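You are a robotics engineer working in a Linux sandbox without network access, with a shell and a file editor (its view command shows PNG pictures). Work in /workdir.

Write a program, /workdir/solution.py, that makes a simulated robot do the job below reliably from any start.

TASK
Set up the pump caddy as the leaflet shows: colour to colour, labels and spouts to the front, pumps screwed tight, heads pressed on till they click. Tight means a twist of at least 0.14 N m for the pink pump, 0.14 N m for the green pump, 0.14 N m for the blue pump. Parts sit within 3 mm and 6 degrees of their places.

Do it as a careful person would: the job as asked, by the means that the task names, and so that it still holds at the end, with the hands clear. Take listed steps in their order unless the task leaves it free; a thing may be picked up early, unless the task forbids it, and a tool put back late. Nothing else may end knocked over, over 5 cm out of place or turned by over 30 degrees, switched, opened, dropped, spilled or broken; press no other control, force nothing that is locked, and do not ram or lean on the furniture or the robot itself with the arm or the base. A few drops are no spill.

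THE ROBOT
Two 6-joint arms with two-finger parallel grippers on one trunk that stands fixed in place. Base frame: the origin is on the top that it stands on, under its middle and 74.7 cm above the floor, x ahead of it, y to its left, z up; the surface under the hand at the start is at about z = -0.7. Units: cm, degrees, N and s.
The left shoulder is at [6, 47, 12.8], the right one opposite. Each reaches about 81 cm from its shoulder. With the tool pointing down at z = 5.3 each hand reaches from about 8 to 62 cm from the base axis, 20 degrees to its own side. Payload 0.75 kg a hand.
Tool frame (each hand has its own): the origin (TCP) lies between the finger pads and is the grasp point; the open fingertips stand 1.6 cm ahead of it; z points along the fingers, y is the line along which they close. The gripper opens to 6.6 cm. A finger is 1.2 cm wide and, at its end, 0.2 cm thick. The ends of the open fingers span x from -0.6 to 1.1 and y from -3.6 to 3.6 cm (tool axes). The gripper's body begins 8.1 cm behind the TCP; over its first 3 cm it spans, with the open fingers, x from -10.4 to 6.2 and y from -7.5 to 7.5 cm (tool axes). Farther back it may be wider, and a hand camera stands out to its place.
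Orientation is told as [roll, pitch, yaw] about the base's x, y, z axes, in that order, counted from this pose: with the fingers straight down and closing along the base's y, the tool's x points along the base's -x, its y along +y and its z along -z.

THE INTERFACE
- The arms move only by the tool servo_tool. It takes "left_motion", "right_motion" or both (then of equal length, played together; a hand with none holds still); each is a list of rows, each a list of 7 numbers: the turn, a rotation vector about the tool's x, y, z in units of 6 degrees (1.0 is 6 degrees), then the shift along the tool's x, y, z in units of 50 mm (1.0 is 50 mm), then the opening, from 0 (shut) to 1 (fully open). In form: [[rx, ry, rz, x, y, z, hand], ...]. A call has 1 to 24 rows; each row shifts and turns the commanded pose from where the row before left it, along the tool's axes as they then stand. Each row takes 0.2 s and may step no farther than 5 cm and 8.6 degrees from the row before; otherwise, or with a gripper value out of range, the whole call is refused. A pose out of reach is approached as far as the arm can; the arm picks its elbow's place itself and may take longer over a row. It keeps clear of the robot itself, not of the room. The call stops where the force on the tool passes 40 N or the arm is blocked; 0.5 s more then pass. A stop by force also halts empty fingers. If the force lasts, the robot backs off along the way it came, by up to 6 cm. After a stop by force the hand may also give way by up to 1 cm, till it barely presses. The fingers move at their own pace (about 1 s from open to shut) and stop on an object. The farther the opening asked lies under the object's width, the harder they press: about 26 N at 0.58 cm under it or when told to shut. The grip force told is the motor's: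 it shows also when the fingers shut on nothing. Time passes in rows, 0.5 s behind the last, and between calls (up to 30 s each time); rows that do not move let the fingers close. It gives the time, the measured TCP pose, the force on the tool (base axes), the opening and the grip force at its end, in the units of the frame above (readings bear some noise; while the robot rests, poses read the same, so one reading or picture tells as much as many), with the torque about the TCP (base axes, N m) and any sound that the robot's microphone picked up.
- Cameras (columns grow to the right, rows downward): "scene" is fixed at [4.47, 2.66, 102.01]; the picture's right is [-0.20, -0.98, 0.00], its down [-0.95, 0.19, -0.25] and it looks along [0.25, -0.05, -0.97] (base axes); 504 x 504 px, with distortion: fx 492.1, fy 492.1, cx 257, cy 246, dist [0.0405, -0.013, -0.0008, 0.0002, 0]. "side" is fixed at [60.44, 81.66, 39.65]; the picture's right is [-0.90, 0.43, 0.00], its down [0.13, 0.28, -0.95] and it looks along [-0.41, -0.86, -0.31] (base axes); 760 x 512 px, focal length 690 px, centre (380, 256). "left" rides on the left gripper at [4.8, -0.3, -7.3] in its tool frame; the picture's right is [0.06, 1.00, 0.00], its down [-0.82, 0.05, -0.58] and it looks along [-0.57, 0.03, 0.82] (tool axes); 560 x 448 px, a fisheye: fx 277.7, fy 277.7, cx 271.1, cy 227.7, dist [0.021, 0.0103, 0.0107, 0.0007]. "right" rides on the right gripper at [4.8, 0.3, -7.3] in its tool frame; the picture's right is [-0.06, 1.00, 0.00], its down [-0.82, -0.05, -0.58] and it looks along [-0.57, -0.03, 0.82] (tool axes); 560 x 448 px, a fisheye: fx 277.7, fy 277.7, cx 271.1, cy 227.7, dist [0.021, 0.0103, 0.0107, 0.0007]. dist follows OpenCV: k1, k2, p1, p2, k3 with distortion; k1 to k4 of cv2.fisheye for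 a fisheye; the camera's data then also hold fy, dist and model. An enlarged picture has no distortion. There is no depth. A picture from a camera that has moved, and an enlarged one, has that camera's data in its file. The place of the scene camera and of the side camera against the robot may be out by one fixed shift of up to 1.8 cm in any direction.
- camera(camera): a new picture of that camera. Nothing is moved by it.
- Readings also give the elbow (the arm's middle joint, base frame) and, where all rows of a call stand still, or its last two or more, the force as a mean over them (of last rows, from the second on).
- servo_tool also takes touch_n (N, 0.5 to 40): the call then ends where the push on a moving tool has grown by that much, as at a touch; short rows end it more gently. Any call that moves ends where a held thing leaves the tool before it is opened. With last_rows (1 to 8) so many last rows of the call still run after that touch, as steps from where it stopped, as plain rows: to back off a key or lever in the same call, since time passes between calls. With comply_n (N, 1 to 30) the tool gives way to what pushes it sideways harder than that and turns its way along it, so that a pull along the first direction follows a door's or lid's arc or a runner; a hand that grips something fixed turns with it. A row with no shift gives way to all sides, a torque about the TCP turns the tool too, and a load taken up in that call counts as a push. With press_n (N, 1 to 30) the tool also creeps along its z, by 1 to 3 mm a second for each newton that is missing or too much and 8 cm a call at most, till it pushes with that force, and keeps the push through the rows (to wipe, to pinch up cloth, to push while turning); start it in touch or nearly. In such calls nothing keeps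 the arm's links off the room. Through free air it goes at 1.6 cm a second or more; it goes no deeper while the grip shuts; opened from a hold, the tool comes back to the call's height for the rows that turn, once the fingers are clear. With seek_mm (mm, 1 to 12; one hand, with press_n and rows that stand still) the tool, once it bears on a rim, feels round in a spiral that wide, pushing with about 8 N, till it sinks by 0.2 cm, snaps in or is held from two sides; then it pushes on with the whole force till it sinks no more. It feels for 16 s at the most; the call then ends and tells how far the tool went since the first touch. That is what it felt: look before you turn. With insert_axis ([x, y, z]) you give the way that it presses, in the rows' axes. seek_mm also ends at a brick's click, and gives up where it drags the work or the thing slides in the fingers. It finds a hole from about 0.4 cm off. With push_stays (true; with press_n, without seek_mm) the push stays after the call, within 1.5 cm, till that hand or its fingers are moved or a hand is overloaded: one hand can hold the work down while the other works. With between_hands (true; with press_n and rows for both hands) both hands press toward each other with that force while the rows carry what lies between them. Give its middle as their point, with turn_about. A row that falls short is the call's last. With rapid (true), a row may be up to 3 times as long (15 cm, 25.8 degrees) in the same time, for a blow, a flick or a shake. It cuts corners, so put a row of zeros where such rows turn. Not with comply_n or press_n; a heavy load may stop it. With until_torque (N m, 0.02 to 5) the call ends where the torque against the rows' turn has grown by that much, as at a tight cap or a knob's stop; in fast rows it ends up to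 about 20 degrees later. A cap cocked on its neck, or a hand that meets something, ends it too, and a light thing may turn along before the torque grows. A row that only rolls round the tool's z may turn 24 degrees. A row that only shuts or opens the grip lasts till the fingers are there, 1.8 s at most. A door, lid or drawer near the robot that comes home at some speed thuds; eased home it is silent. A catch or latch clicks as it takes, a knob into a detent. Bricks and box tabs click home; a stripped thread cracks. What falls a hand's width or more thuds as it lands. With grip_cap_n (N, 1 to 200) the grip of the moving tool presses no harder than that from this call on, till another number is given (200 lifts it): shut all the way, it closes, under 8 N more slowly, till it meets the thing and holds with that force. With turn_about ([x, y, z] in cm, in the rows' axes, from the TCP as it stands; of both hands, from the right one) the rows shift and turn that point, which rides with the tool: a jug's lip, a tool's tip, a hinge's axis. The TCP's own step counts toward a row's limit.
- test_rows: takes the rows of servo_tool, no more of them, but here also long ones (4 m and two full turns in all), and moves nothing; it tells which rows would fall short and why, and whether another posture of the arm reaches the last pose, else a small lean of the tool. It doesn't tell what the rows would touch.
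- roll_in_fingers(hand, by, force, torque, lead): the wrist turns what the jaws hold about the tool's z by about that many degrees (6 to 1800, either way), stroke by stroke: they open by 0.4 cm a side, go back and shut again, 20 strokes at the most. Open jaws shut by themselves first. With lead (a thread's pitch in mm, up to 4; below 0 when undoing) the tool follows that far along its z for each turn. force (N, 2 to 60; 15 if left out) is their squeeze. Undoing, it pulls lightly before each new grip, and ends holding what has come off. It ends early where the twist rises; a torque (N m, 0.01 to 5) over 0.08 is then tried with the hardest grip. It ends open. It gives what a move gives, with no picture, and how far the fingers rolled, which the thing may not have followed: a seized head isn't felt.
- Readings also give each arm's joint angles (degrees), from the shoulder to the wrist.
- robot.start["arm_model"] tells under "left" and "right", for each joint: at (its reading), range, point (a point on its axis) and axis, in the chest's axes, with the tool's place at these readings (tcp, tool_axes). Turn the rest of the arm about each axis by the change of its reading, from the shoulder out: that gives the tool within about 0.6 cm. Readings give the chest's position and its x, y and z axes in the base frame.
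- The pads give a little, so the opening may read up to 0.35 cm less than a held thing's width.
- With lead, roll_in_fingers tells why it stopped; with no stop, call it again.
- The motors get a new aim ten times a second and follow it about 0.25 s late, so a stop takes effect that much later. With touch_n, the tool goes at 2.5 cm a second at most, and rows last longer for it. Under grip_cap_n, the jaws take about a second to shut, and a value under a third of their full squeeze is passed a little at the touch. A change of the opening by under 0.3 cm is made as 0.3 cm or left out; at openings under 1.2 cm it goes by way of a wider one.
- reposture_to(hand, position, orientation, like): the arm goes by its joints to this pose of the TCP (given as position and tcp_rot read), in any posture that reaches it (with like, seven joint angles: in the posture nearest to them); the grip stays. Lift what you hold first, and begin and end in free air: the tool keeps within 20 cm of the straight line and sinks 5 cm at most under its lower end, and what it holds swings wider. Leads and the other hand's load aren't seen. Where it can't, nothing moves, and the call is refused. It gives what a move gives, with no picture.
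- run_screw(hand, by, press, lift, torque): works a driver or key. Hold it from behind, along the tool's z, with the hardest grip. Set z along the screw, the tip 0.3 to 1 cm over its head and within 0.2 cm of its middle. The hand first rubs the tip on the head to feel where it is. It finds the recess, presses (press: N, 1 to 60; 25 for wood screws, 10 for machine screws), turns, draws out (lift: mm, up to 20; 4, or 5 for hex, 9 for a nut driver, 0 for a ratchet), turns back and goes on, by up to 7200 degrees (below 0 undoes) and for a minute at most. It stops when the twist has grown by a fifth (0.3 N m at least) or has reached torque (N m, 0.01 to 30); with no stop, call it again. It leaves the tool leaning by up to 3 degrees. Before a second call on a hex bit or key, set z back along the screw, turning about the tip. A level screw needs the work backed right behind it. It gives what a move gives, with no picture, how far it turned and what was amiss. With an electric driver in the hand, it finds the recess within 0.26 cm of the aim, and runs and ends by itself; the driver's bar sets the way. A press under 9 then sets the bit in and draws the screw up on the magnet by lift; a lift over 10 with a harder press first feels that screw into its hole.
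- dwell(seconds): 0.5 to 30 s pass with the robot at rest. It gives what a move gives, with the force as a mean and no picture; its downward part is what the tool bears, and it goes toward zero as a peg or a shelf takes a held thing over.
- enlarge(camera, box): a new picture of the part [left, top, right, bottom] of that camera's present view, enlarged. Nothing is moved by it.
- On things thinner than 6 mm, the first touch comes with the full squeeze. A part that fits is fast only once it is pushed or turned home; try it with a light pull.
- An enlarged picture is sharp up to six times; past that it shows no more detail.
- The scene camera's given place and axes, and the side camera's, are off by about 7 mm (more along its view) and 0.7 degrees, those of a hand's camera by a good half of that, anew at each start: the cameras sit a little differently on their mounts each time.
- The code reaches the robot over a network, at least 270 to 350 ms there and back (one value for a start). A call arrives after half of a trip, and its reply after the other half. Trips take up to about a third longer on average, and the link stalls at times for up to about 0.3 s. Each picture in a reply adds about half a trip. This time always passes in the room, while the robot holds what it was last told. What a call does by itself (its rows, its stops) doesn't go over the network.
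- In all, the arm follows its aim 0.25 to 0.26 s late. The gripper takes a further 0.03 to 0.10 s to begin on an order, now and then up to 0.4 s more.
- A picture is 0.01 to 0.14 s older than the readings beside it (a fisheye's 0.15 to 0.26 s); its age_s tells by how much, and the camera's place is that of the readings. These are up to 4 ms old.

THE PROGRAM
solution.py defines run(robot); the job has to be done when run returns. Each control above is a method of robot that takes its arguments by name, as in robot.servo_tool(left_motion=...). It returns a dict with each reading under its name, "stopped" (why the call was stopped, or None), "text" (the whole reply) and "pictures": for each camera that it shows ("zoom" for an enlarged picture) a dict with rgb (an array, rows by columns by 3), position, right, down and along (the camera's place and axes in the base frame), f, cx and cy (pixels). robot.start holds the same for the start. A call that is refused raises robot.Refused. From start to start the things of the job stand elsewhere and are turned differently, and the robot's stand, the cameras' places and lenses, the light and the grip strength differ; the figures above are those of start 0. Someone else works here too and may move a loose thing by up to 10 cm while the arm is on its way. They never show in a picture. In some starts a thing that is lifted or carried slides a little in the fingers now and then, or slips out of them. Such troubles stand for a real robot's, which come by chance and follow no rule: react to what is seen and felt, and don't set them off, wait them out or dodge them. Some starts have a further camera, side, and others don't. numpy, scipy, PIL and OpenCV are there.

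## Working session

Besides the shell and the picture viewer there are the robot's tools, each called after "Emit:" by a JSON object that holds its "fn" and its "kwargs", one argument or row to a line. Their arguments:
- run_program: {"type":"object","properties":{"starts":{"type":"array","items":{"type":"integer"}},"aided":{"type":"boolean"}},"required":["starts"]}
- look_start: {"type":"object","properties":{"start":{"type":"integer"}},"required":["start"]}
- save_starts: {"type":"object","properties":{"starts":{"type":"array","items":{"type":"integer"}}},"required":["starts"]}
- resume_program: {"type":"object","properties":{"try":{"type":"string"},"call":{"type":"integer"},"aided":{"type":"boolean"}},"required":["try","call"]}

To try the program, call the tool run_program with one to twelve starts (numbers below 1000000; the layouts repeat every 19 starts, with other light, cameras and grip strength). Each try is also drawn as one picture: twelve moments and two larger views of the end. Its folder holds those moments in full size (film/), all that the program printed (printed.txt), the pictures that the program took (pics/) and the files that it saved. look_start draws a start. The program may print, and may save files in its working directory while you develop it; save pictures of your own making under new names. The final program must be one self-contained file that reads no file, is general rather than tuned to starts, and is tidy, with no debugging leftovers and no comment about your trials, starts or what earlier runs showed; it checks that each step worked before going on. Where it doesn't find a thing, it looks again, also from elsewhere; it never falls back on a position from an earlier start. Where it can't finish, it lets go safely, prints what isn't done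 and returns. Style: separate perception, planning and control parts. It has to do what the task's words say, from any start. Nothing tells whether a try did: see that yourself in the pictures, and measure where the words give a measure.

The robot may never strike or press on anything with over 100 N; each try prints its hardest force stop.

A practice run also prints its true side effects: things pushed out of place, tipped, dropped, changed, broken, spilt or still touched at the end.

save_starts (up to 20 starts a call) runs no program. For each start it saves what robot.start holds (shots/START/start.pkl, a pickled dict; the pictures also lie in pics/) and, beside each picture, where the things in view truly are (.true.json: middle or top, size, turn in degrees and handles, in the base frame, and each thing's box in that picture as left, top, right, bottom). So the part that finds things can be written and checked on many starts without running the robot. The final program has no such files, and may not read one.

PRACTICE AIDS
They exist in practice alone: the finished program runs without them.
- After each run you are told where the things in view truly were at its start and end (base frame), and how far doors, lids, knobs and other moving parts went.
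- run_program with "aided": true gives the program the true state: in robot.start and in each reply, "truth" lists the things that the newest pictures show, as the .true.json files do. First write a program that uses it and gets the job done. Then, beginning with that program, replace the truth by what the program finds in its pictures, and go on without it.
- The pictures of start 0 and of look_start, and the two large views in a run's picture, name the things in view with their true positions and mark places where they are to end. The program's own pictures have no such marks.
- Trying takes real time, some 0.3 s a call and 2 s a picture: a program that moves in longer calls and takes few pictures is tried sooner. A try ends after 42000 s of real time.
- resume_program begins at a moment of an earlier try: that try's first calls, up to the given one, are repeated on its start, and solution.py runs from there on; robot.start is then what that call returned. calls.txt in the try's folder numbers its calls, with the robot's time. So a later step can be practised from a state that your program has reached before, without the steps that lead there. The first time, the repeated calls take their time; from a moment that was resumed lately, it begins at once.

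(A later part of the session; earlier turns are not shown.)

```bash
cd /workdir && sed -n 148,195p src/20_models*; cat src/30_vision* src/32_search*
```

```text
    collar = lathe((COLLAR_RADIUS, 0), (COLLAR_RADIUS, COLLAR_HEIGHT - 0.2), (COLLAR_RADIUS - 0.2, COLLAR_HEIGHT))
    return Shape([Solid(collar, colour),
                  Solid(lathe((0.4, COLLAR_HEIGHT), (0.4, STEM_TOP - 0.1), (0.3, STEM_TOP)), "any"),
                  Solid(lathe((0.25, 0), (0.25, -TUBE_LENGTH)), "any"),
                  Solid(lathe((0.6, 0), (0.6, -1.6), (0.25, -2.2)))])


def head_shape(colour):
    disc = lathe((0.94, 1.04), (HEAD_RADIUS, 1.6), (HEAD_RADIUS, 2.07), (1.05, HEAD_HEIGHT))
    return Shape([Solid(disc, colour), Solid(lathe((0.94, 0), (0.94, 1.04)), colour),
                  Solid(block([-0.42, -SPOUT_REACH, 1.33], [0.42, 0, 2.15], 0.27, 0.27, 0.27), colour)])


def trough_shape():
    half = TROUGH_SIZE / 2
    return Shape([Solid(block([-half[0], -half[1], 0], [half[0], half[1], TROUGH_SIZE[2]], 0.35))],
                 [Mark(oblong(0, 0, TROUGH_SIZE[2], *TROUGH_SIZE[:2] - 2 * TROUGH_WALL, 0.3), Z, "dark")])


def box_corners(xs, ys, zs):
    return np.array(list(itertools.product(xs, ys, zs)), float)


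def box_shape(*boxes):
    return Shape([Solid(box_corners(*box)) for box in boxes])


def leaflet_shape():
    return Shape([Solid([[x, y, z] for x in (-27, 15) for y, z in ((LEAFLET_FOOT, 0), (42.5, 0), (42.5, 26.5))])])


def rack_shape():
    """The pumps' rack: a bench along its frame's y."""
    across, end = (-2.05, 2.05), RACK_LENGTH / 2
    return box_shape((across, (-end, end), (RACK_HEIGHT - 0.85, RACK_HEIGHT)),
                     *[(across, (way * end, way * (end - 0.87)), (0, RACK_HEIGHT)) for way in (-1, 1)])


WORK_TOP = box_shape(((-90, 90), (-60, 60), (-9, -BOARD_THICKNESS)), ((-90, BOARD_END), (BOARD_FRONT, 43), (-9, 0)))
NEXT_STATION = box_shape(((-85, -37), (14.5, 45), (0, 8.5)), ((-85, -54), (8, 45), (0, 12)),  # its two devices
                         ((-85, -34), (26, 45), (0, 27)), ((-85, -37), (BOARD_FRONT, 15), (0, 1.5)))  # leaflet, tubes
ROBOT_STANDS = box_shape(((-6.5, 6.5), (-6.5, 6.5), (-2, 6)), ((-4, 4), (-4, 4), (0, 90)),
                         *[box for y in (-47, 47) for box in (((-20, 20), (y - 13, y + 13), (-2, 2)),
                                                              ((-12, 13), (y - 7, y + 7), (0, 16)))])

# The hand's body in the tool's frame: the fingers' rail, the two cameras and the wrist.
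HAND_BODY = box_shape(((-3, 3), (-7.5, 7.5), (-11.1, -7.5)), ((-10.4, -3), (-2.6, 2.6), (-15, -8.6)),
                      ((3, 6.2), (-1.5, 1.5), (-10, -7.0)), ((-3, 3), (-3.5, 3.5), (-22, -11.1)))


# ======================================================================================
# Perception: pictures
# ======================================================================================

HUE_RANGES = {"pink": (318, 366), "green": (88, 160), "blue": (198, 240)}


def ramp(value, low, high):
    return np.clip((value - low) / (high - low), 0, 1)


class Picture:
    """A white-balanced picture with its lens. `pose` is the camera's: x right, y down, z along the view."""

    def __init__(self, data, white=None):
        self.f = np.array([data["f"], data.get("fy", data["f"])])
        self.centre = np.array([data["cx"], data["cy"]])
        self.fisheye = data.get("model") == "fisheye"
        self.dist = np.asarray(data.get("dist", np.zeros(5)), float)
        self.told = rigid(pose(np.c_[data["right"], data["down"], data["along"]], data["position"]))
        self.pose = self.told
        self.white = self.white_of(data["rgb"]) if white is None else white
        self.rgb = (data["rgb"] / self.white).astype(np.float32)
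        self.size = np.array(self.rgb.shape[1::-1])
        self.hsv = cv2.cvtColor(cv2.GaussianBlur(self.rgb, (0, 0), 0.6), cv2.COLOR_RGB2HSV)
        self.change = np.zeros_like(self.rgb[..., 0])
        self._masks = {}

    @staticmethod
    def white_of(rgb):
        pixels = cv2.blur(rgb, (3, 3)).reshape(-1, 3).astype(float)
        darkest = pixels.min(1)
        return np.maximum(np.median(pixels[darkest >= np.percentile(darkest, 96)], axis=0), 1.0)

    def mask(self, colour):
        """How well each pixel fits the colour, from 0 to 1."""
        if colour not in self._masks:
            hue, saturation, value = cv2.split(self.hsv)
            low, high = HUE_RANGES[colour]
            off = abs((hue - (low + high) / 2 + 180) % 360 - 180) - (high - low) / 2
            self._masks[colour] = (ramp(off, 6, -2) * ramp(saturation, 0.14, 0.26)
                                   * ramp(saturation * value, 0.03, 0.06)).astype(np.float32)
        return self._masks[colour]

    def greyness(self, board_saturation):
        """How much greyer than the work board each pixel is, from 0 to 1."""
        share = cv2.GaussianBlur(self.hsv[..., 1], (0, 0), 0.8) / board_saturation
        return ramp(share, 0.85, 0.55).astype(np.float32)

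    def compare(self, earlier):
        """Notes in `change` how unlike an earlier picture from the same place each pixel is, from 0 to 1."""
        now, then = (np.log(cv2.GaussianBlur(picture.rgb, (0, 0), 0.8) + 0.15) for picture in (self, earlier))
        self.change = ramp(abs(now - then - np.median(now - then, axis=(0, 1))).max(-1), 0.07, 0.17).astype(np.float32)

    def lens(self, local):
        """Pixels of points given in the camera's frame."""
        x, y, z = local[..., 0], local[..., 1], local[..., 2]
        if self.fisheye:
            r = np.maximum(np.hypot(x, y), 1e-9)
            angle = np.arctan2(r, z)
            scale = angle * np.polyval(np.r_[self.dist[3::-1], 1], np.minimum(angle, 1.4) ** 2) / r
            return np.stack([x * scale, y * scale], -1) * self.f + self.centre
        x, y = x / np.maximum(z, 1e-3), y / np.maximum(z, 1e-3)
        k1, k2, p1, p2, k3 = self.dist
        r2 = np.minimum(x * x + y * y, 1.5)
        scale = 1 + r2 * (k1 + r2 * (k2 + r2 * k3))
        return np.stack([x * scale + 2 * p1 * x * y + p2 * (r2 + 2 * x * x),
                         y * scale + 2 * p2 * x * y + p1 * (r2 + 2 * y * y)], -1) * self.f + self.centre

    def project(self, points):
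        return self.lens(apply(inverse(self.pose), points))

    def rays(self, pixels):
        pixels = np.asarray(pixels, float)
        flat = (pixels - self.centre) / self.f
        for _ in range(8):
            r = np.maximum(np.linalg.norm(flat, axis=-1, keepdims=True), 1e-9)
            local = np.concatenate([flat / r * np.sin(r), np.cos(r)] if self.fisheye else [flat, np.ones_like(r)], -1)
            flat = flat + 0.8 * (pixels - self.lens(local)) / self.f
        return unit(local) @ self.pose[:3, :3].T

    def on_level(self, pixels, z):
        """The points at height z that show at these pixels."""
        rays, eye = self.rays(pixels), self.pose[:3, 3]
        return eye + rays * ((z - eye[2]) / np.minimum(rays[..., 2:], -1e-3))

    def shows(self, pixels, margin=3.0):
        inside = np.all((pixels > margin) & (pixels < self.size - 1 - margin), axis=-1)
        if self.fisheye:
            inside &= np.linalg.norm((pixels - self.centre) / self.f, axis=-1) < 1.06
        return inside

    @staticmethod
    def sample(layer, pixels):
        pixels = np.atleast_2d(pixels).astype(np.float32)
        grid = pixels if pixels.ndim == 3 else pixels[:, None]
        values = cv2.remap(layer, grid, None, cv2.INTER_LINEAR, borderMode=cv2.BORDER_REPLICATE)
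        return values if pixels.ndim == 3 else values[:, 0]


# ======================================================================================
# Perception: fitting models to the edges in a picture
# ======================================================================================

def hidden(eye, points, things, own=None, skip=None, colour=None):
    """Which points the things hide from the eye. Solids of `colour` also blot out what lies before them."""
    result, rays = np.zeros(len(points), bool), points - eye
    lengths = np.linalg.norm(rays, axis=1)
    for thing in things:
        local_eye, local_rays = apply(inverse(thing.pose), eye), rays @ thing.pose[:3, :3]
        for solid in thing.shape.solids:
            if solid is skip and thing is own:
                continue
            to_middle = solid.middle - local_eye
            near = np.linalg.norm(np.cross(local_rays, to_middle), axis=1) < (solid.radius + 0.3) * lengths
            near &= ~result
            if near.any():
                enter, leave = solid.crossing(local_eye, local_rays[near], -0.03 if thing is own else 0.12)
                end = np.inf if colour in COLOURS and solid.edge == colour else 1 - 0.3 / lengths[near]
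                result[near] = (enter < leave) & (leave > 0) & (enter < end)
    return result


def expected_edges(picture, thing, things, spacing):
    """Points on the thing's visible edges, about `spacing` pixels apart.

    Gives the points in the thing's frame, the edges' outward normals in the picture, their looks and weights.
    """
    eye = picture.pose[:3, 3]
    local_eye = apply(inverse(thing.pose), eye)
    lines = [(s.outline(local_eye), s, s) for s in thing.shape.solids if s.edge]
    lines += [(m.points, m, None) for m in thing.shape.marks if unit(local_eye - m.middle) @ m.normal > 0.15]
    found = []
    for line, source, solid in lines:
        line = np.vstack([line, line[:1]])
        corners = picture.project(apply(thing.pose, line))
        run = np.r_[0, np.cumsum(np.minimum(np.linalg.norm(np.diff(corners, axis=0), axis=1), 600) + 1e-6)]
        stops = np.linspace(0, run[-1], int(np.clip(run[-1] / spacing, 12, 160)), endpoint=False) + spacing / 3
        points, before, after = (np.stack([np.interp((stops + d) % run[-1], run, line[:, k]) for k in range(3)], -1)
                                 for d in (0, -1.0, 1.0))
        world = apply(thing.pose, points)
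        pixels = picture.project(world)
        along = unit(picture.project(apply(thing.pose, after)) - picture.project(apply(thing.pose, before)))
        normals = along[:, ::-1] * [1, -1]
        inward = picture.project(apply(thing.pose, points + 0.02 * (source.middle - points))) - pixels
        normals *= -source.way * np.sign((normals * inward).sum(1))[:, None]
        keep = picture.shows(pixels, 5)
        if keep.any():
            keep[keep] = ~hidden(eye, world[keep], things, thing, solid, source.edge if solid else None)
        if keep.any():
            found.append((points[keep], normals[keep], source.edge, source.weight))
    return found


def find_edges(picture, pixels, normals, look, reach):
    """Searches across each expected edge. Gives how far off the edge lies (pixels) and how sure that is."""
    steps = np.arange(-math.ceil(reach) - 3.5, math.ceil(reach) + 3.51, 0.5)
    grid = pixels[:, None] + steps[None, :, None] * normals[:, None]
    side = normals[:, None, ::-1] * [1, -1]
    rgb = sum(picture.sample(picture.rgb, grid + k * side) for k in (-1, 0, 1)) / 3

    def at(profile, offset):
        return profile[:, 6 + offset:profile.shape[1] - 6 + offset]

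    def flanks(profile):
        return sum(at(profile, -k) for k in (3, 4, 5, 6)) / 4, sum(at(profile, k) for k in (3, 4, 5, 6)) / 4

    slope = np.linalg.norm(at(rgb, 2) + at(rgb, 1) - at(rgb, -1) - at(rgb, -2), axis=-1) / 2
    inner, outer = flanks(rgb.mean(-1))
    plain = ramp(slope / (inner + outer + 0.1), 0.03, 0.12)
    if picture.fisheye:
        plain *= ramp(outer, 0.15, 0.25)
    if look in COLOURS:
        fits = ramp(np.subtract(*flanks(picture.sample(picture.mask(look), grid))), 0.3, 0.8) * ramp(slope, 0.01, 0.05)
    elif look == "any":
        fits = plain
    else:
        fits = ramp((inner - outer) / (inner + outer + 0.1) * (1 if look == "light" else -1), 0.015, 0.08)
        if picture.fisheye and look == "light":
            fits *= ramp(inner, 0.2, 0.3)
    if reach < 3 and look != "dark":
        fits = np.maximum(fits, 0.5 * plain)  # gloss and shade can spoil an edge's look
    peak = (slope[:, 1:-1] >= slope[:, :-2]) & (slope[:, 1:-1] > slope[:, 2:])
    places = steps[7:-7]
    merit = peak * (fits * np.sqrt(slope))[:, 1:-1] * np.exp(-0.7 * (places / reach) ** 2)
    rows, best = np.arange(len(pixels)), merit.argmax(1)
    left, middle, right = (slope[rows, best + k] for k in range(3))
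    offsets = places[best] + 0.25 * (left - right) / np.minimum(left - 2 * middle + right, -1e-9)
    sure = np.where(merit[rows, best] > 0, fits[rows, best + 1], 0.0)
    return np.where(sure > 0, offsets, 0.0), sure


class Fit:
    """Adjusts the camera's pose and the poses of the uncertain things until their edges lie on the picture's.

    `camera_spread` is the covariance of the camera's pose, None if that is fixed; `riders` move with the
    camera and only hide things.
    Afterwards `poses`, `spreads`, `support` (the share of a thing's visible edge points that were met), `count`
    (how many were) and `met` (which) hold the outcome by the things' names, the camera's spread under "camera".
    """

    EDGE_NOISE = 1.0  # pixels; generous, since neighbouring samples err alike
    LEAST_REACH = 2.2

    def __init__(self, picture, things, camera_spread=None, riders=(), spacing=5.0):
        self.picture, self.spacing = picture, spacing
        self.riders = [t.at(seen=False) for t in riders]
        self.things = [t.at(t.pose, t.spread, t.seen) for t in things] + self.riders
        self.free = [("camera", picture, camera_spread)] if camera_spread is not None else []
        self.free += [(t.name, t, t.spread) for t in self.things if t.spread is not None]
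        self.priors = [owner.pose for _, owner, _ in self.free]
        self.slots = {name: slice(6 * k, 6 * k + 6) for k, (name, _, _) in enumerate(self.free)}
        self.weight = self.prior_weight = np.linalg.inv(block_diag(*[covariance for _, _, covariance in self.free]))
        self.match(self.LEAST_REACH)
        widest = np.clip(2.5 * self.blur(), 4.0, 60.0)
        for reach in np.geomspace(widest, self.LEAST_REACH, 2 + int(math.log(widest / self.LEAST_REACH, 1.7))):
            self.match(reach)
            for share in (0.6, 0.35, 0.25):
                self.adjust(max(share * reach, 0.6))
        self.report()

    def match(self, reach):
        self.matches = []
        for thing in self.things:
            edges = expected_edges(self.picture, thing, self.things, self.spacing) if thing.seen else []
            for points, normals, look, weight in edges:
                pixels = self.picture.project(apply(thing.pose, points))
                offsets, sure = find_edges(self.picture, pixels, normals, look, reach)
                self.matches.append((thing, points, normals, (pixels * normals).sum(1) + offsets, sure, weight))

    def misses(self, thing, points, normals, targets):
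        return targets - (self.picture.project(apply(thing.pose, points)) * normals).sum(1)

    def rates(self, thing, points, normals):
        """How far each edge point moves across its edge for each unknown."""
        world = apply(thing.pose, points)
        across = (self.picture.project(world[None] + np.vstack([np.zeros(3), 1e-3 * np.eye(3)])[:, None]) * normals).sum(-1)
        gradient = (across[1:] - across[0]).T / 1e-3
        J = np.zeros((len(points), len(self.weight)))
        if "camera" in self.slots:
            J[:, self.slots["camera"]] = -np.c_[gradient, np.cross(world - self.picture.pose[:3, 3], gradient)]
        if thing.name in self.slots:
            J[:, self.slots[thing.name]] = np.c_[gradient, np.cross(world - thing.pose[:3, 3], gradient)]
        return J

    def blur(self):
        """How many pixels the edges may lie from where they are expected."""
        if not self.matches:
            return 0.0
        J = np.vstack([self.rates(*match[:3]) for match in self.matches])
        return math.sqrt((J @ np.linalg.inv(self.prior_weight) * J).sum(1).mean())

    def adjust(self, tolerance):
        weight = self.prior_weight.copy()
        pull = weight @ np.concatenate([twist_between(owner.pose, prior)
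                                        for (_, owner, _), prior in zip(self.free, self.priors)])
        for thing, points, normals, targets, sure, trust in self.matches:
            J, miss = self.rates(thing, points, normals), self.misses(thing, points, normals, targets)
            w = sure * trust / (1 + (miss / tolerance) ** 2) ** 2 / max(self.EDGE_NOISE, tolerance) ** 2
            weight += J.T @ (J * w[:, None])
            pull += J.T @ (miss * w)
        step, camera = np.linalg.solve(weight, pull), self.picture.pose
        for name, owner, _ in self.free:
            owner.pose = nudged(owner.pose, step[self.slots[name]])
        for rider in self.riders:
            rider.pose = self.picture.pose @ inverse(camera) @ rider.pose
        self.weight = weight

    def report(self):
        covariance = np.linalg.inv(self.weight)
        self.spreads = {name: covariance[s, s] for name, s in self.slots.items()}
        self.poses = {t.name: t.pose for t in self.things}
        self.count, expected = (dict.fromkeys(self.poses, 0.0) for _ in range(2))
        self.met = dict.fromkeys(self.poses, np.zeros((0, 3)))
        for thing, points, normals, targets, sure, trust in self.matches:
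            good = (abs(self.misses(thing, points, normals, targets)) < 1.3) & (sure > 0.25)
            self.met[thing.name] = np.vstack([self.met[thing.name], points[good]])
            self.count[thing.name] += trust * good.sum()
            expected[thing.name] += trust * len(good)
        self.support = {name: count / max(expected[name], 1.0) for name, count in self.count.items()}


# ======================================================================================
# Perception: searching a picture for the caddy and the parts
# ======================================================================================

def blobs(layer):
    """The pixels of each connected patch of a layer."""
    count, labels, boxes, _ = cv2.connectedComponentsWithStats((layer > 0.4).astype(np.uint8))
    return [np.argwhere(labels[y:y + h, x:x + w] == k)[:, ::-1] + [x, y]
            for k, (x, y, w, h, area) in enumerate(boxes) if k and area >= 6]


def caddy_guesses(picture, robot_at):
    """Poses that the caddy may have, facing the robot, each with its colours' order: three colour strips in a row."""
    strips = []
    for colour in COLOURS:
        strips.append([])
        for pixels in blobs(picture.mask(colour)):
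            points = picture.on_level(pixels[::1 + len(pixels) // 400], CADDY_SIZE[2])
            sizes, ways = np.linalg.eigh(np.cov(points[:, :2].T))
            width, length = np.sqrt(12 * np.maximum(sizes, 0))
            if 2.0 < length < 7.0 and width < 0.5 * length:
                strips[-1].append((points.mean(0), ways[:, 1], colour))
    guesses = []
    for trio in itertools.product(*strips):
        middle = np.mean([point for point, _, _ in trio], axis=0)
        right = unit(np.cross(middle - robot_at, Z))
        trio = sorted(trio, key=lambda strip: strip[0] @ right)
        span = trio[2][0] - trio[0][0]
        fault = (abs(np.linalg.norm(span) / (2 * POCKET_PITCH) - 1) / 0.2 + np.linalg.norm(trio[1][0] - middle) / 0.8
                 + max(1 - abs(way @ unit(span[:2])) for _, way, _ in trio) / 0.1)
        if fault < 2:
            place = level_pose(*middle[:2], 0, heading(span)) @ level_pose(0, -STRIP_Y, 0)
            guesses.append((fault, place, [colour for _, _, colour in trio]))
    return [guess[1:] for guess in sorted(guesses, key=lambda guess: guess[0])]


def paint(picture, place, solids, corner, size, scale):
    """The solids' silhouette, in a window of the picture that begins at `corner` and is scaled."""
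    canvas = np.zeros((size[1], size[0]), np.uint8)
    for solid in solids:
        pixels = (picture.project(apply(place, solid.vertices)) + 0.5) * scale - 0.5 - corner
        hull = cv2.convexHull(np.round(np.clip(pixels, -9000, 9000) * 16).astype(np.int32))
        cv2.fillConvexPoly(canvas, hull, 255, cv2.LINE_8, 4)
    return canvas.astype(np.float32) / 255


Match = collections.namedtuple("Match", "score place")


def best_first(matches):
    return sorted(matches, key=lambda match: -match.score)


class Search:
    """Compares a part's silhouette with the pixels of its colour. A perfect match scores 1."""

    PIXELS_PER_CM, RIM = 6.0, 0.7

    def __init__(self, picture, part, others, distance, board_saturation):
        self.picture, self.part = picture, part
        self.scale = min(self.PIXELS_PER_CM * distance / picture.f[0], 2.0)
        self.rim = max(2, round(self.RIM * self.scale * picture.f[0] / distance))
        own = self.scaled(picture.mask(part.colour) if part.colour else picture.greyness(board_saturation))
        size = own.shape[::-1]
        taken, covered = np.zeros_like(own), np.zeros_like(own)
        for other in others:
            alike = not part.colour or other.colour == part.colour
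            silhouette = paint(picture, other.pose, other.shape.solids, 0, size, self.scale)
            layer = taken if alike else covered
            if alike or isinstance(other, Part):
                np.maximum(layer, cv2.dilate(silhouette, np.ones((3, 3))), out=layer)
        self.own = own * (1 - taken)
        if not part.colour:  # on the caddy or in a glare, bare metal shows only as a change
            self.own = np.maximum(self.own, self.scaled(picture.change))
        self.inside = np.maximum(self.own, 0.55 * np.maximum(covered, taken * own))

    def scaled(self, layer):
        """The layer at the search's scale, with the holes in its patches filled."""
        layer = cv2.resize(layer, None, fx=self.scale, fy=self.scale, interpolation=cv2.INTER_AREA)
        outlines = cv2.findContours((layer > 0.4).astype(np.uint8), cv2.RETR_CCOMP, cv2.CHAIN_APPROX_SIMPLE)
        for outline, links in zip(outlines[0], outlines[1][0] if outlines[0] else []):
            if links[3] >= 0 and cv2.contourArea(outline) < 60 * Search.PIXELS_PER_CM ** 2:
                cv2.drawContours(layer, [outline], 0, 1.0, cv2.FILLED)
        return layer

    @staticmethod
    def window(layer, corner, size):
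        shift = np.array([[1, 0, -corner[0]], [0, 1, -corner[1]]], np.float32)
        return cv2.warpAffine(layer, shift, (int(size[0]), int(size[1])), flags=cv2.INTER_NEAREST)

    def match(self, place, play):
        """The best score within `play` scaled pixels of this pose, and the pose shifted to there."""
        picture, body = self.picture, self.part.body
        pixels = picture.project(apply(place, np.vstack([s.vertices for s in body]))) * self.scale
        corner = np.floor(pixels.min(0)).astype(int) - self.rim - 1
        size = np.ceil(pixels.max(0)).astype(int) + self.rim + 2 - corner
        if size.max() > 600:
            return Match(0.0, place)
        shape = paint(picture, place, body, corner, size, self.scale)
        rim = cv2.dilate(shape, cv2.getStructuringElement(cv2.MORPH_ELLIPSE, (2 * self.rim + 1,) * 2)) - shape
        inside, around = (cv2.matchTemplate(self.window(layer, corner - play, size + 2 * play), template, cv2.TM_CCORR)
                          for layer, template in ((self.inside, shape), (self.own, rim)))
        _, score, _, best = cv2.minMaxLoc((inside - 0.8 * around) / max(shape.sum(), 1.0))
        middle = apply(place, self.part.middle)
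        moved = picture.on_level(picture.project(middle) + (np.array(best) - play) / self.scale, middle[2])
        return Match(score, shifted(place, moved - middle))

    def trials(self, pixel, up, ground, play):
        """The matches of the part turned every way, as it rests on that ground and shows about this pixel."""
        part = self.part
        x, y, _ = self.picture.on_level(pixel, apply(part.resting(up, 0, 0, 0, ground), part.middle)[2])
        period = part.period if abs(up[2]) == 1 else part.FULL_TURN
        return [self.match(part.resting(up, yaw, x, y, ground), play) for yaw in np.arange(0, max(period, 0.1), 15 * DEG)]

    def polish(self, place, twists):
        """The best match after trying each twist about the part's middle either way."""
        best = self.match(place, 3)
        for twist in twists:
            middle = best.place @ pose(position=self.part.middle)
            tried = [self.match(nudged(middle, way * twist) @ pose(position=-self.part.middle), 3) for way in (-1, 1)]
            best = best_first([best] + tried)[0]
        return best

    def candidates(self):
        """The usual resting poses that explain a patch of the part's colour, best first."""
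        part, found = self.part, []
        for pixels, up in itertools.product(blobs(self.own), part.ups):
            centre = (pixels.mean(0) + 0.5) / self.scale - 0.5
            x, y, _ = self.picture.on_level(centre, apply(part.resting(up, 0, 0, 0, 0), part.middle)[2])
            if len(pixels) < (1.0 if part.colour else 3.0) * (self.rim / self.RIM) ** 2 or not in_work_area(x, y - 6):
                continue
            tried = self.trials(centre, up, ground_level(x, y), np.minimum(np.ptp(pixels, axis=0) // 2 + 2, 60))
            fitting = [match for match in tried if match.score > 0.3 and in_work_area(*apply(match.place, part.middle)[:2])]
            found += [self.polish(match.place, [np.r_[0, 0, 0, Z * step * DEG] for step in (6, 2.5)])
                      for match in best_first(fitting)[:1]]
        return best_first(found)

    def askew(self, middle):
        """Poses of any kind that explain the pixels about a point, best first."""
        pixel, ground = self.picture.project(middle), ground_level(*middle[:2])
        tried = [match for up in self.part.all_ups for level in {ground, min(ground, 0.0)}
                 for match in self.trials(pixel, up, level, 4 * self.rim)]
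        nearer = unit(self.picture.pose[:3, 3] - middle)
        twists = np.vstack([np.r_[nearer, 0, 0, 0], np.c_[np.zeros((3, 3)), np.eye(3) * 8 * DEG]])
        return best_first([self.polish(match.place, np.vstack([twists, twists / 2])) for match in best_first(tried)[:30]])
```

```bash
cd /workdir && cat src/35_calib* src/40_sight*
```

```text
# ======================================================================================
# Perception: where a hand truly is
# ======================================================================================

class Calibration:
    """Maps an arm's joint readings to its tool's true pose, learnt from what its camera sees.

    The unknowns are the joints' offsets, their sag under the arm's weight, the place of the robot's
    base in the world and the place of the camera on the hand.
    """

    OFFSETS, SAG, BASE, MOUNT = slice(0, 6), slice(6, 12), slice(12, 18), slice(18, 24)
    LEFT_OVER = spread(0.05, 0.15)  # what this model does not explain, at the tool
    PRIOR = np.r_[[1.5, 1.5, 1.5, 3, 3, 3], [0.01, 0.4, 0.5, 0.8, 0.8, 0.01],
                  [2.5, 2.5, 1.0], np.array([0.1, 0.1, 1.5]) * DEG, [0.3] * 3, [0.35 * DEG] * 3]

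    def __init__(self, kinematics, base, mount):
        self.kinematics, self.first_base, self.first_mount = kinematics, base, mount
        self.values, self.covariance = np.zeros(24), np.diag(self.PRIOR ** 2)
        self.base, self.mount = base, mount
        self.sightings, self.mount_sightings = [], []

    def levers(self, q):
        """How far the hand's weight hangs out from each joint's axis, in half metres."""
        T, points, axes = self.kinematics.chain(q)
        return np.cross(axes, apply(T, [0, 0, -12]) - points)[:, 2] / -50

    def errors(self, q):
        return self.values[self.OFFSETS] + self.values[self.SAG] * self.levers(q)

    def tool(self, q):
        return self.base @ self.kinematics.forward(q + self.errors(q))

    def solve(self, target):
        """Joint readings that put the tool at the target; None if it is too far."""
        target = inverse(self.base) @ target
        true = self.kinematics.solve(target)
        if true is None:
            return None
        T, J = self.kinematics.jacobian(true)
        true = true + np.linalg.solve(J.T @ J + 1e-7 * np.eye(6), J.T @ twist_between(T, target))
        return true - self.errors(true - self.values[self.OFFSETS])

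    def camera(self, q):
        """The camera's pose, its twist for each unknown, and the covariance of what is left over."""
        T, joints = self.kinematics.jacobian(q + self.errors(q))
        tool = self.base @ T
        camera = tool @ self.mount
        from_tool, from_base = (carrying(origin[:3, 3], camera[:3, 3]) for origin in (tool, self.base))
        joints = from_tool @ np.kron(np.eye(2), self.base[:3, :3]) @ joints
        J = np.hstack([joints, joints * self.levers(q), from_base, np.kron(np.eye(2), tool[:3, :3])])
        return camera, J, from_tool @ self.LEFT_OVER @ from_tool.T

    def camera_spread(self, q):
        _, J, left_over = self.camera(q)
        return J @ self.covariance @ J.T + 2 * left_over

    def add_sighting(self, q, camera, covariance):
        self.sightings = self.sightings[-59:] + [(q, camera, covariance)]
        self.refit()

    def add_mount_sighting(self, mount, covariance):
        self.mount_sightings.append((mount, covariance))
        self.refit()

    def refit(self):
        for _ in range(3):
            weight = np.diag(self.PRIOR ** -2.0)
            pull = -weight @ self.values
            terms = [(np.eye(24)[self.MOUNT], twist_between(self.mount, mount), covariance)
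                     for mount, covariance in self.mount_sightings]
            for q, seen, covariance in self.sightings:
                camera, J, left_over = self.camera(q)
                terms.append((J, twist_between(camera, seen), covariance + left_over))
            for J, miss, covariance in terms:
                surprise = miss @ np.linalg.solve(covariance + J @ self.covariance @ J.T, miss)
                w = np.linalg.inv(covariance) / max(1.0, surprise / 20)
                weight, pull = weight + J.T @ w @ J, pull + J.T @ w @ miss
            self.values = self.values + np.linalg.solve(weight, pull)
            self.base = nudged(self.first_base, self.values[self.BASE])
            self.mount = nudged(self.first_mount, self.values[self.MOUNT])
        self.covariance = np.linalg.inv(weight)


# ======================================================================================
# Perception: the scene camera
# ======================================================================================

def resting_spread(part, place, shift, turn_deg):
    """The covariance of a part's pose as it rests on something."""
    tilt = 0.3 if tilt_of(place) < 25 * DEG else 2.0
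    return carried(spread([shift, shift, 0.15], [tilt, tilt, turn_deg]), apply(place, part.middle), place[:3, 3])


def loose_spread(part, place, shift, turn_deg):
    """The covariance of the pose of a part that may lie in any way."""
    return carried(spread(shift, turn_deg), apply(place, part.middle), place[:3, 3])


def fit_part(picture, part, place, doubts, others):
    """Fits a part near a pose with ever wider covariances, which have to be clearly better. The score is the support."""
    best, best_worth = None, -math.inf
    for handicap, doubt in zip(itertools.count(0, 0.08), doubts):
        if best_worth > 0.93 - handicap:
            break
        fit = Fit(picture, [part.at(place, doubt)] + [t.at(seen=False) for t in others if t.name != part.name], spacing=4.0)
        support = fit.support[part.name] if fit.count[part.name] > 12 else 0.0
        log("measure", part.name, "sup %.2f n %d" % (support, fit.count[part.name]), fmt(twist_between(place, fit.poses[part.name])), "at", fit.poses[part.name][:3, 3])
        found = fit.poses[part.name]
        if not part.turn_told_by(fit.met[part.name]):
            found = found @ pose(rot(Z * yaw_of(inverse(found) @ place)))
        if support - handicap > best_worth:
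            best, best_worth = Match(support, found), support - handicap
            kept = fit  # DEV
    keep_picture(picture, kept)
    return best


def side_colours(picture, bottle, things):
    """For each side of a bottle, from the front round to the right: +1 a label, -1 plain, 0 not seen."""
    eye, verdicts = picture.pose[:3, 3], np.zeros(4)
    patch = np.array([[x, -BOTTLE_WIDTH / 2, LABEL_HEIGHT + z]
                      for x in np.linspace(-1.2, 1.2, 5) for z in np.linspace(-1.4, 1.4, 6)])
    for k in range(4):
        side = bottle.pose @ pose(rot(Z * k * math.pi / 2))
        points = apply(side, patch)
        pixels = picture.project(points)
        shown = picture.shows(pixels) & (unit(eye - points) @ -side[:3, 1] > 0.3)
        if shown.any():
            shown[shown] = ~hidden(eye, points[shown], things)
        if shown.sum() >= 8 and np.sqrt(np.linalg.eigvalsh(np.cov(pixels[shown].T))[0]) > 1.5:
            coloured = picture.sample(picture.mask(bottle.colour), pixels[shown]).mean()
            log(bottle.name, "side", k, "coloured %.2f facing %.2f" % (coloured, unit(eye - points[0]) @ -side[:3, 1]))
            verdicts[k] = 1 if coloured < 0.35 else -1 if coloured > 0.8 else 0
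    return verdicts


class SceneCamera:
    """Finds the caddy and the parts from above."""

    def __init__(self, robot):
        self.robot = robot
        self.world, self.picture, self.first_picture = None, None, None
        self.placing = np.eye(4)  # from the camera's told pose to its true pose in the world
        self.board_saturation = None

    def shoot(self):
        self.picture = Picture(self.robot.camera(camera="scene")["pictures"]["scene"])
        self.picture.pose = self.placing @ self.picture.told
        return self.picture

    def enlarge(self, points, border):
        """An enlarged picture of these points, with the same white as the whole one."""
        whole = self.picture
        pixels = whole.project(points)
        half = np.ptp(pixels, axis=0).max() / 2 + border * whole.f[0] / whole.pose[2, 3]
        half = np.clip(half, whole.size.min() / 12, whole.size.min() / 2 - 1)
        middle = np.clip((pixels.min(0) + pixels.max(0)) / 2, half, whole.size - 1 - half)
        box = [int(round(value)) for value in (*(middle - half), *(middle + half))]
        data = self.robot.enlarge(camera="scene", box=box)["pictures"]["zoom"]
        same = whole.rgb[box[1]:box[3], box[0]:box[2]].mean((0, 1))
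        picture = Picture(data, data["rgb"].mean((0, 1)) / same)
        picture.pose = self.placing @ picture.told
        return picture

    def find_caddy(self):
        """Sets up the world about the caddy. Gives None if no caddy shows."""
        self.placing = np.eye(4)
        whole = self.shoot()
        for closer in (False, True):
            self.placing, whole.pose = np.eye(4), whole.told
            view = self.enlarge(box_corners((15, 45), (-25, 25), (0,)), 3) if closer else whole
            for place, order in caddy_guesses(view, np.zeros(3))[:3]:
                caddy = Thing("caddy", caddy_shape(order), np.eye(4))
                self.placing = inverse(place)
                whole.pose = self.placing @ whole.told
                near = self.enlarge(caddy.shape.vertices, 3)
                doubt = (carried(spread([0.3, 0.3, 2.0], [0.7, 0.7, 2.0]), np.zeros(3), near.pose[:3, 3]))
                fit = Fit(near, [caddy], doubt)
                log("caddy", fit.support["caddy"])
                if fit.support["caddy"] > 0.55:
                    self.placing = near.pose @ inverse(near.told)
                    whole.pose = self.placing @ whole.told
                    round_it = whole.project(oblong(0, 0, 0, *CADDY_SIZE[:2] + 5, 3))
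                    self.board_saturation = float(np.median(whole.sample(whole.hsv[..., 1], round_it)))
                    self.world = World(order, self.placing)
                    return self.world
        return None

    def search(self, picture, part):
        return Search(picture, part, self.world.things(part, self.world.rack), picture.pose[2, 3], self.board_saturation)

    def still_there(self, part):
        if part.pose is None:
            return False
        score, place = self.search(self.picture, part).match(part.pose, 4)
        return score > 0.62 and np.linalg.norm(place[:3, 3] - part.pose[:3, 3]) < 0.7

    def find(self, part):
        """Searches the last picture for a lost part, likelier close to where it was, and checks it enlarged."""
        def merit(match):
            return match.score - 0.003 * np.linalg.norm((apply(match.place, part.middle) - part.last_seen)[:2])

        best, looked_at = None, []
        for guess in sorted(self.search(self.picture, part).candidates(), key=merit, reverse=True)[:5]:
            middle = apply(guess.place, part.middle)
            if any(np.linalg.norm(middle - point) < 4 for point in looked_at):
                continue
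            looked_at.append(middle)
            picture = self.enlarge(apply(guess.place, part.shape.vertices), 3)
            for score, place in self.search(picture, part).candidates()[:3] + [guess]:
                doubts = [resting_spread(part, place, shift, 4) for shift in (0.2, 0.5)]
                support, found = fit_part(picture, part, place, doubts, self.world.things())
                worth = merit(Match(0.4 * score + 0.6 * support, place))
                log(part.name, "cand %.2f sup %.2f" % (score, support), found[:3, 3], found[2, :3])
                if (score > 0.55 or support > 0.8) and (not best or worth > best[0]):
                    best = worth, found, picture
            if best and best[0] > 0.68:
                break
        if best and best[0] > 0.4:
            part.note(best[1])
            if isinstance(part, Bottle):
                part.note_sides(side_colours(best[2], part, self.world.things(part)))

    def survey(self):
        """Brings the poses of the loose parts up to date."""
        world, picture = self.world, self.shoot()
        self.first_picture = self.first_picture or picture
        picture.compare(self.first_picture)
        parts = [p for p in (*world.bottles, *world.heads, *world.pumps, world.trough) if not p.over_seat(p.pose)]
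        moved = [p for p in parts if not self.still_there(p)]
        for part in moved:
            part.lose()
        for part in moved:
            self.find(part)
        if world.rack is None:
            world.add_rack()


# ======================================================================================
# Perception: the hand cameras
# ======================================================================================

class HandCamera:
    """Measures, from close by, where its hand truly is and how the parts lie."""

    HELD_FAST, SLIPPED = spread([0.15, 0.1, 0.15], [0.6, 0.8, 1.0]), spread([0.6, 0.15, 0.6], [2, 10, 6])
    LEAST_SUPPORT = 0.55

    def __init__(self, robot, arm, world):
        self.robot, self.arm, self.world = robot, arm, world
        self.white, self.picture = None, None
        self.doubt = None  # the covariance of the last picture's pose

    def shoot(self):
        arm = self.arm
        data = self.robot.camera(camera=arm.side)["pictures"][arm.side]
        self.picture = Picture(data, self.white)
        arm.q = arm.kinematics.refine(arm.q, self.picture.told @ inverse(arm.told_mount))
        self.picture.pose = arm.tool @ arm.calibration.mount
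        self.doubt = arm.calibration.camera_spread(arm.q)
        return self.picture

    def look(self):
        """Takes a picture and brings the poses of the hand and of its load up to date."""
        self.shoot()
        if self.arm.held:
            self.measure_load()
        self.fix_hand()

    def riders(self):
        arm = self.arm
        fingers = Thing("fingers", fingers_shape(round(arm.width, 1)), arm.tool, seen=False)
        return [fingers] + ([arm.held.at(arm.load, seen=False)] if arm.held else [])

    def scenery(self, *without):
        return [t.at(seen=False) for t in self.world.things(self.arm.held, *without)]

    def fix_hand(self, seed=np.eye(4)):
        """Corrects the hand's pose by the caddy in the last picture. Tells whether enough of the caddy showed."""
        arm, picture, caddy = self.arm, self.picture, self.world.caddy
        before, picture.pose = picture.pose, seed @ picture.pose
        riders = [t.at(seed @ t.pose) for t in self.riders()]
        fit = Fit(picture, [caddy.at()] + self.scenery(caddy), self.doubt, riders)
        log("fix", arm.side, "sup %.2f n %d" % (fit.support["caddy"], fit.count["caddy"]), fmt(twist_between(before, picture.pose)))
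        keep_picture(picture, fit)
        if fit.support["caddy"] < 0.65 or fit.count["caddy"] < 40:
            picture.pose = before
            return False
        arm.calibration.add_sighting(arm.q, picture.pose, np.linalg.inv(fit.weight - 0.99 * fit.prior_weight))
        arm.correction = rigid(picture.pose @ inverse(arm.calibration.camera(arm.q)[0]))
        self.doubt = fit.spreads["camera"]
        return True

    def first_fix(self):
        """Like fix_hand, for a hand that may be centimetres from where it is thought to be."""
        guesses = caddy_guesses(self.picture, self.world.base[:3, 3])
        seeds = [inverse(place) for place, _ in guesses if np.linalg.norm(place[:3, 3]) < 12]
        return any(self.fix_hand(seed) for seed in seeds[:2] + [np.eye(4)])

    def fix_mount(self):
        """Finds the camera's place on the hand from the open fingers in the last picture."""
        arm, picture = self.arm, self.picture
        picture.pose = arm.calibration.mount
        fit = Fit(picture, [Thing("fingers", fingers_shape(round(arm.width, 2)), np.eye(4))], spread(0.3, 0.35))
        log("mount", "sup %.2f" % fit.support["fingers"], fmt(twist_between(arm.told_mount, picture.pose)))
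        if fit.support["fingers"] > 0.55:
            arm.calibration.add_mount_sighting(picture.pose, fit.spreads["camera"] + spread(0.03, 0.05))
        picture.pose = arm.tool @ arm.calibration.mount

    def measure(self, part, place, doubts):
        """Fits a part that is not in the hand; the doubt about the camera's pose adds to those about its own."""
        seen_from = carried(self.doubt, self.picture.pose[:3, 3], place[:3, 3])
        return fit_part(self.picture, part, place, [doubt + seen_from for doubt in doubts], self.scenery() + self.riders())

    def measure_at_rest(self, part, place, shift=0.3, turn_deg=3.0):
        doubts = [resting_spread(part, place, k * shift, k * turn_deg) for k in (1, 3)]
        return self.measure(part, place, doubts + [loose_spread(part, place, 1.5 * shift, 2 * turn_deg)])

    def locate(self, part, place, shift=0.3, turn_deg=3.0):
        """The pose of a part that rests near `place`, level or else askew; None if it does not show there."""
        support, found = self.measure_at_rest(part, place, shift, turn_deg)
        return found if support > self.LEAST_SUPPORT else None

    def sight(self, part, place):
        """Notes and gives the pose of a part that has to be near `place`."""
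        found = self.locate(part, place)
        if found is None:
            part.lose()
            raise Trouble(f"the {part.name} is not where it was")
        part.note(found)
        return part.pose

    def search(self, part):
        """Searches the whole of the last picture for a part, however it lies. Gives its pose or None."""
        picture, world = self.picture, self.world
        search = Search(picture, part, world.things(part, world.rack) + self.riders(), picture.pose[2, 3],
                        float(np.median(picture.hsv[..., 1])))
        believed = [] if part.pose is None else [part.pose]
        guesses = [match.place for match in search.candidates()[:3] if match.score > 0.4]
        suspects = [apply(place, part.middle) for place in believed + guesses[:1]]

        def fits():
            for place in believed + guesses + ([part.seat] if part.colour and part.host_in_place else []):
                yield self.measure_at_rest(part, place)
            for middle in suspects if suspects and np.ptp(suspects, axis=0).max() > 3 else suspects[-1:]:
                for _, place in search.askew(middle)[:10]:
                    yield self.measure(part, place, [loose_spread(part, place, 0.4, 6)])

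        best = Match(self.LEAST_SUPPORT, None)
        for match in fits():
            best = match if match.score > best.score + 0.04 else best
            if best.score > 0.85:
                break
        return best.place

    def measure_load(self):
        arm = self.arm
        tool, load = arm.tool, arm.load
        doubts = [carried(doubt, tool[:3, 3], load[:3, 3], tool[:3, :3]) for doubt in (self.HELD_FAST, self.SLIPPED)]
        support, found = fit_part(self.picture, arm.held, load, doubts, self.scenery() + self.riders())
        if support > 0.45:
            arm.hold = rigid(inverse(tool) @ found)

    def read_label(self, bottle):
        bottle.note_sides(side_colours(self.picture, bottle, self.scenery(bottle) + self.riders()))
```

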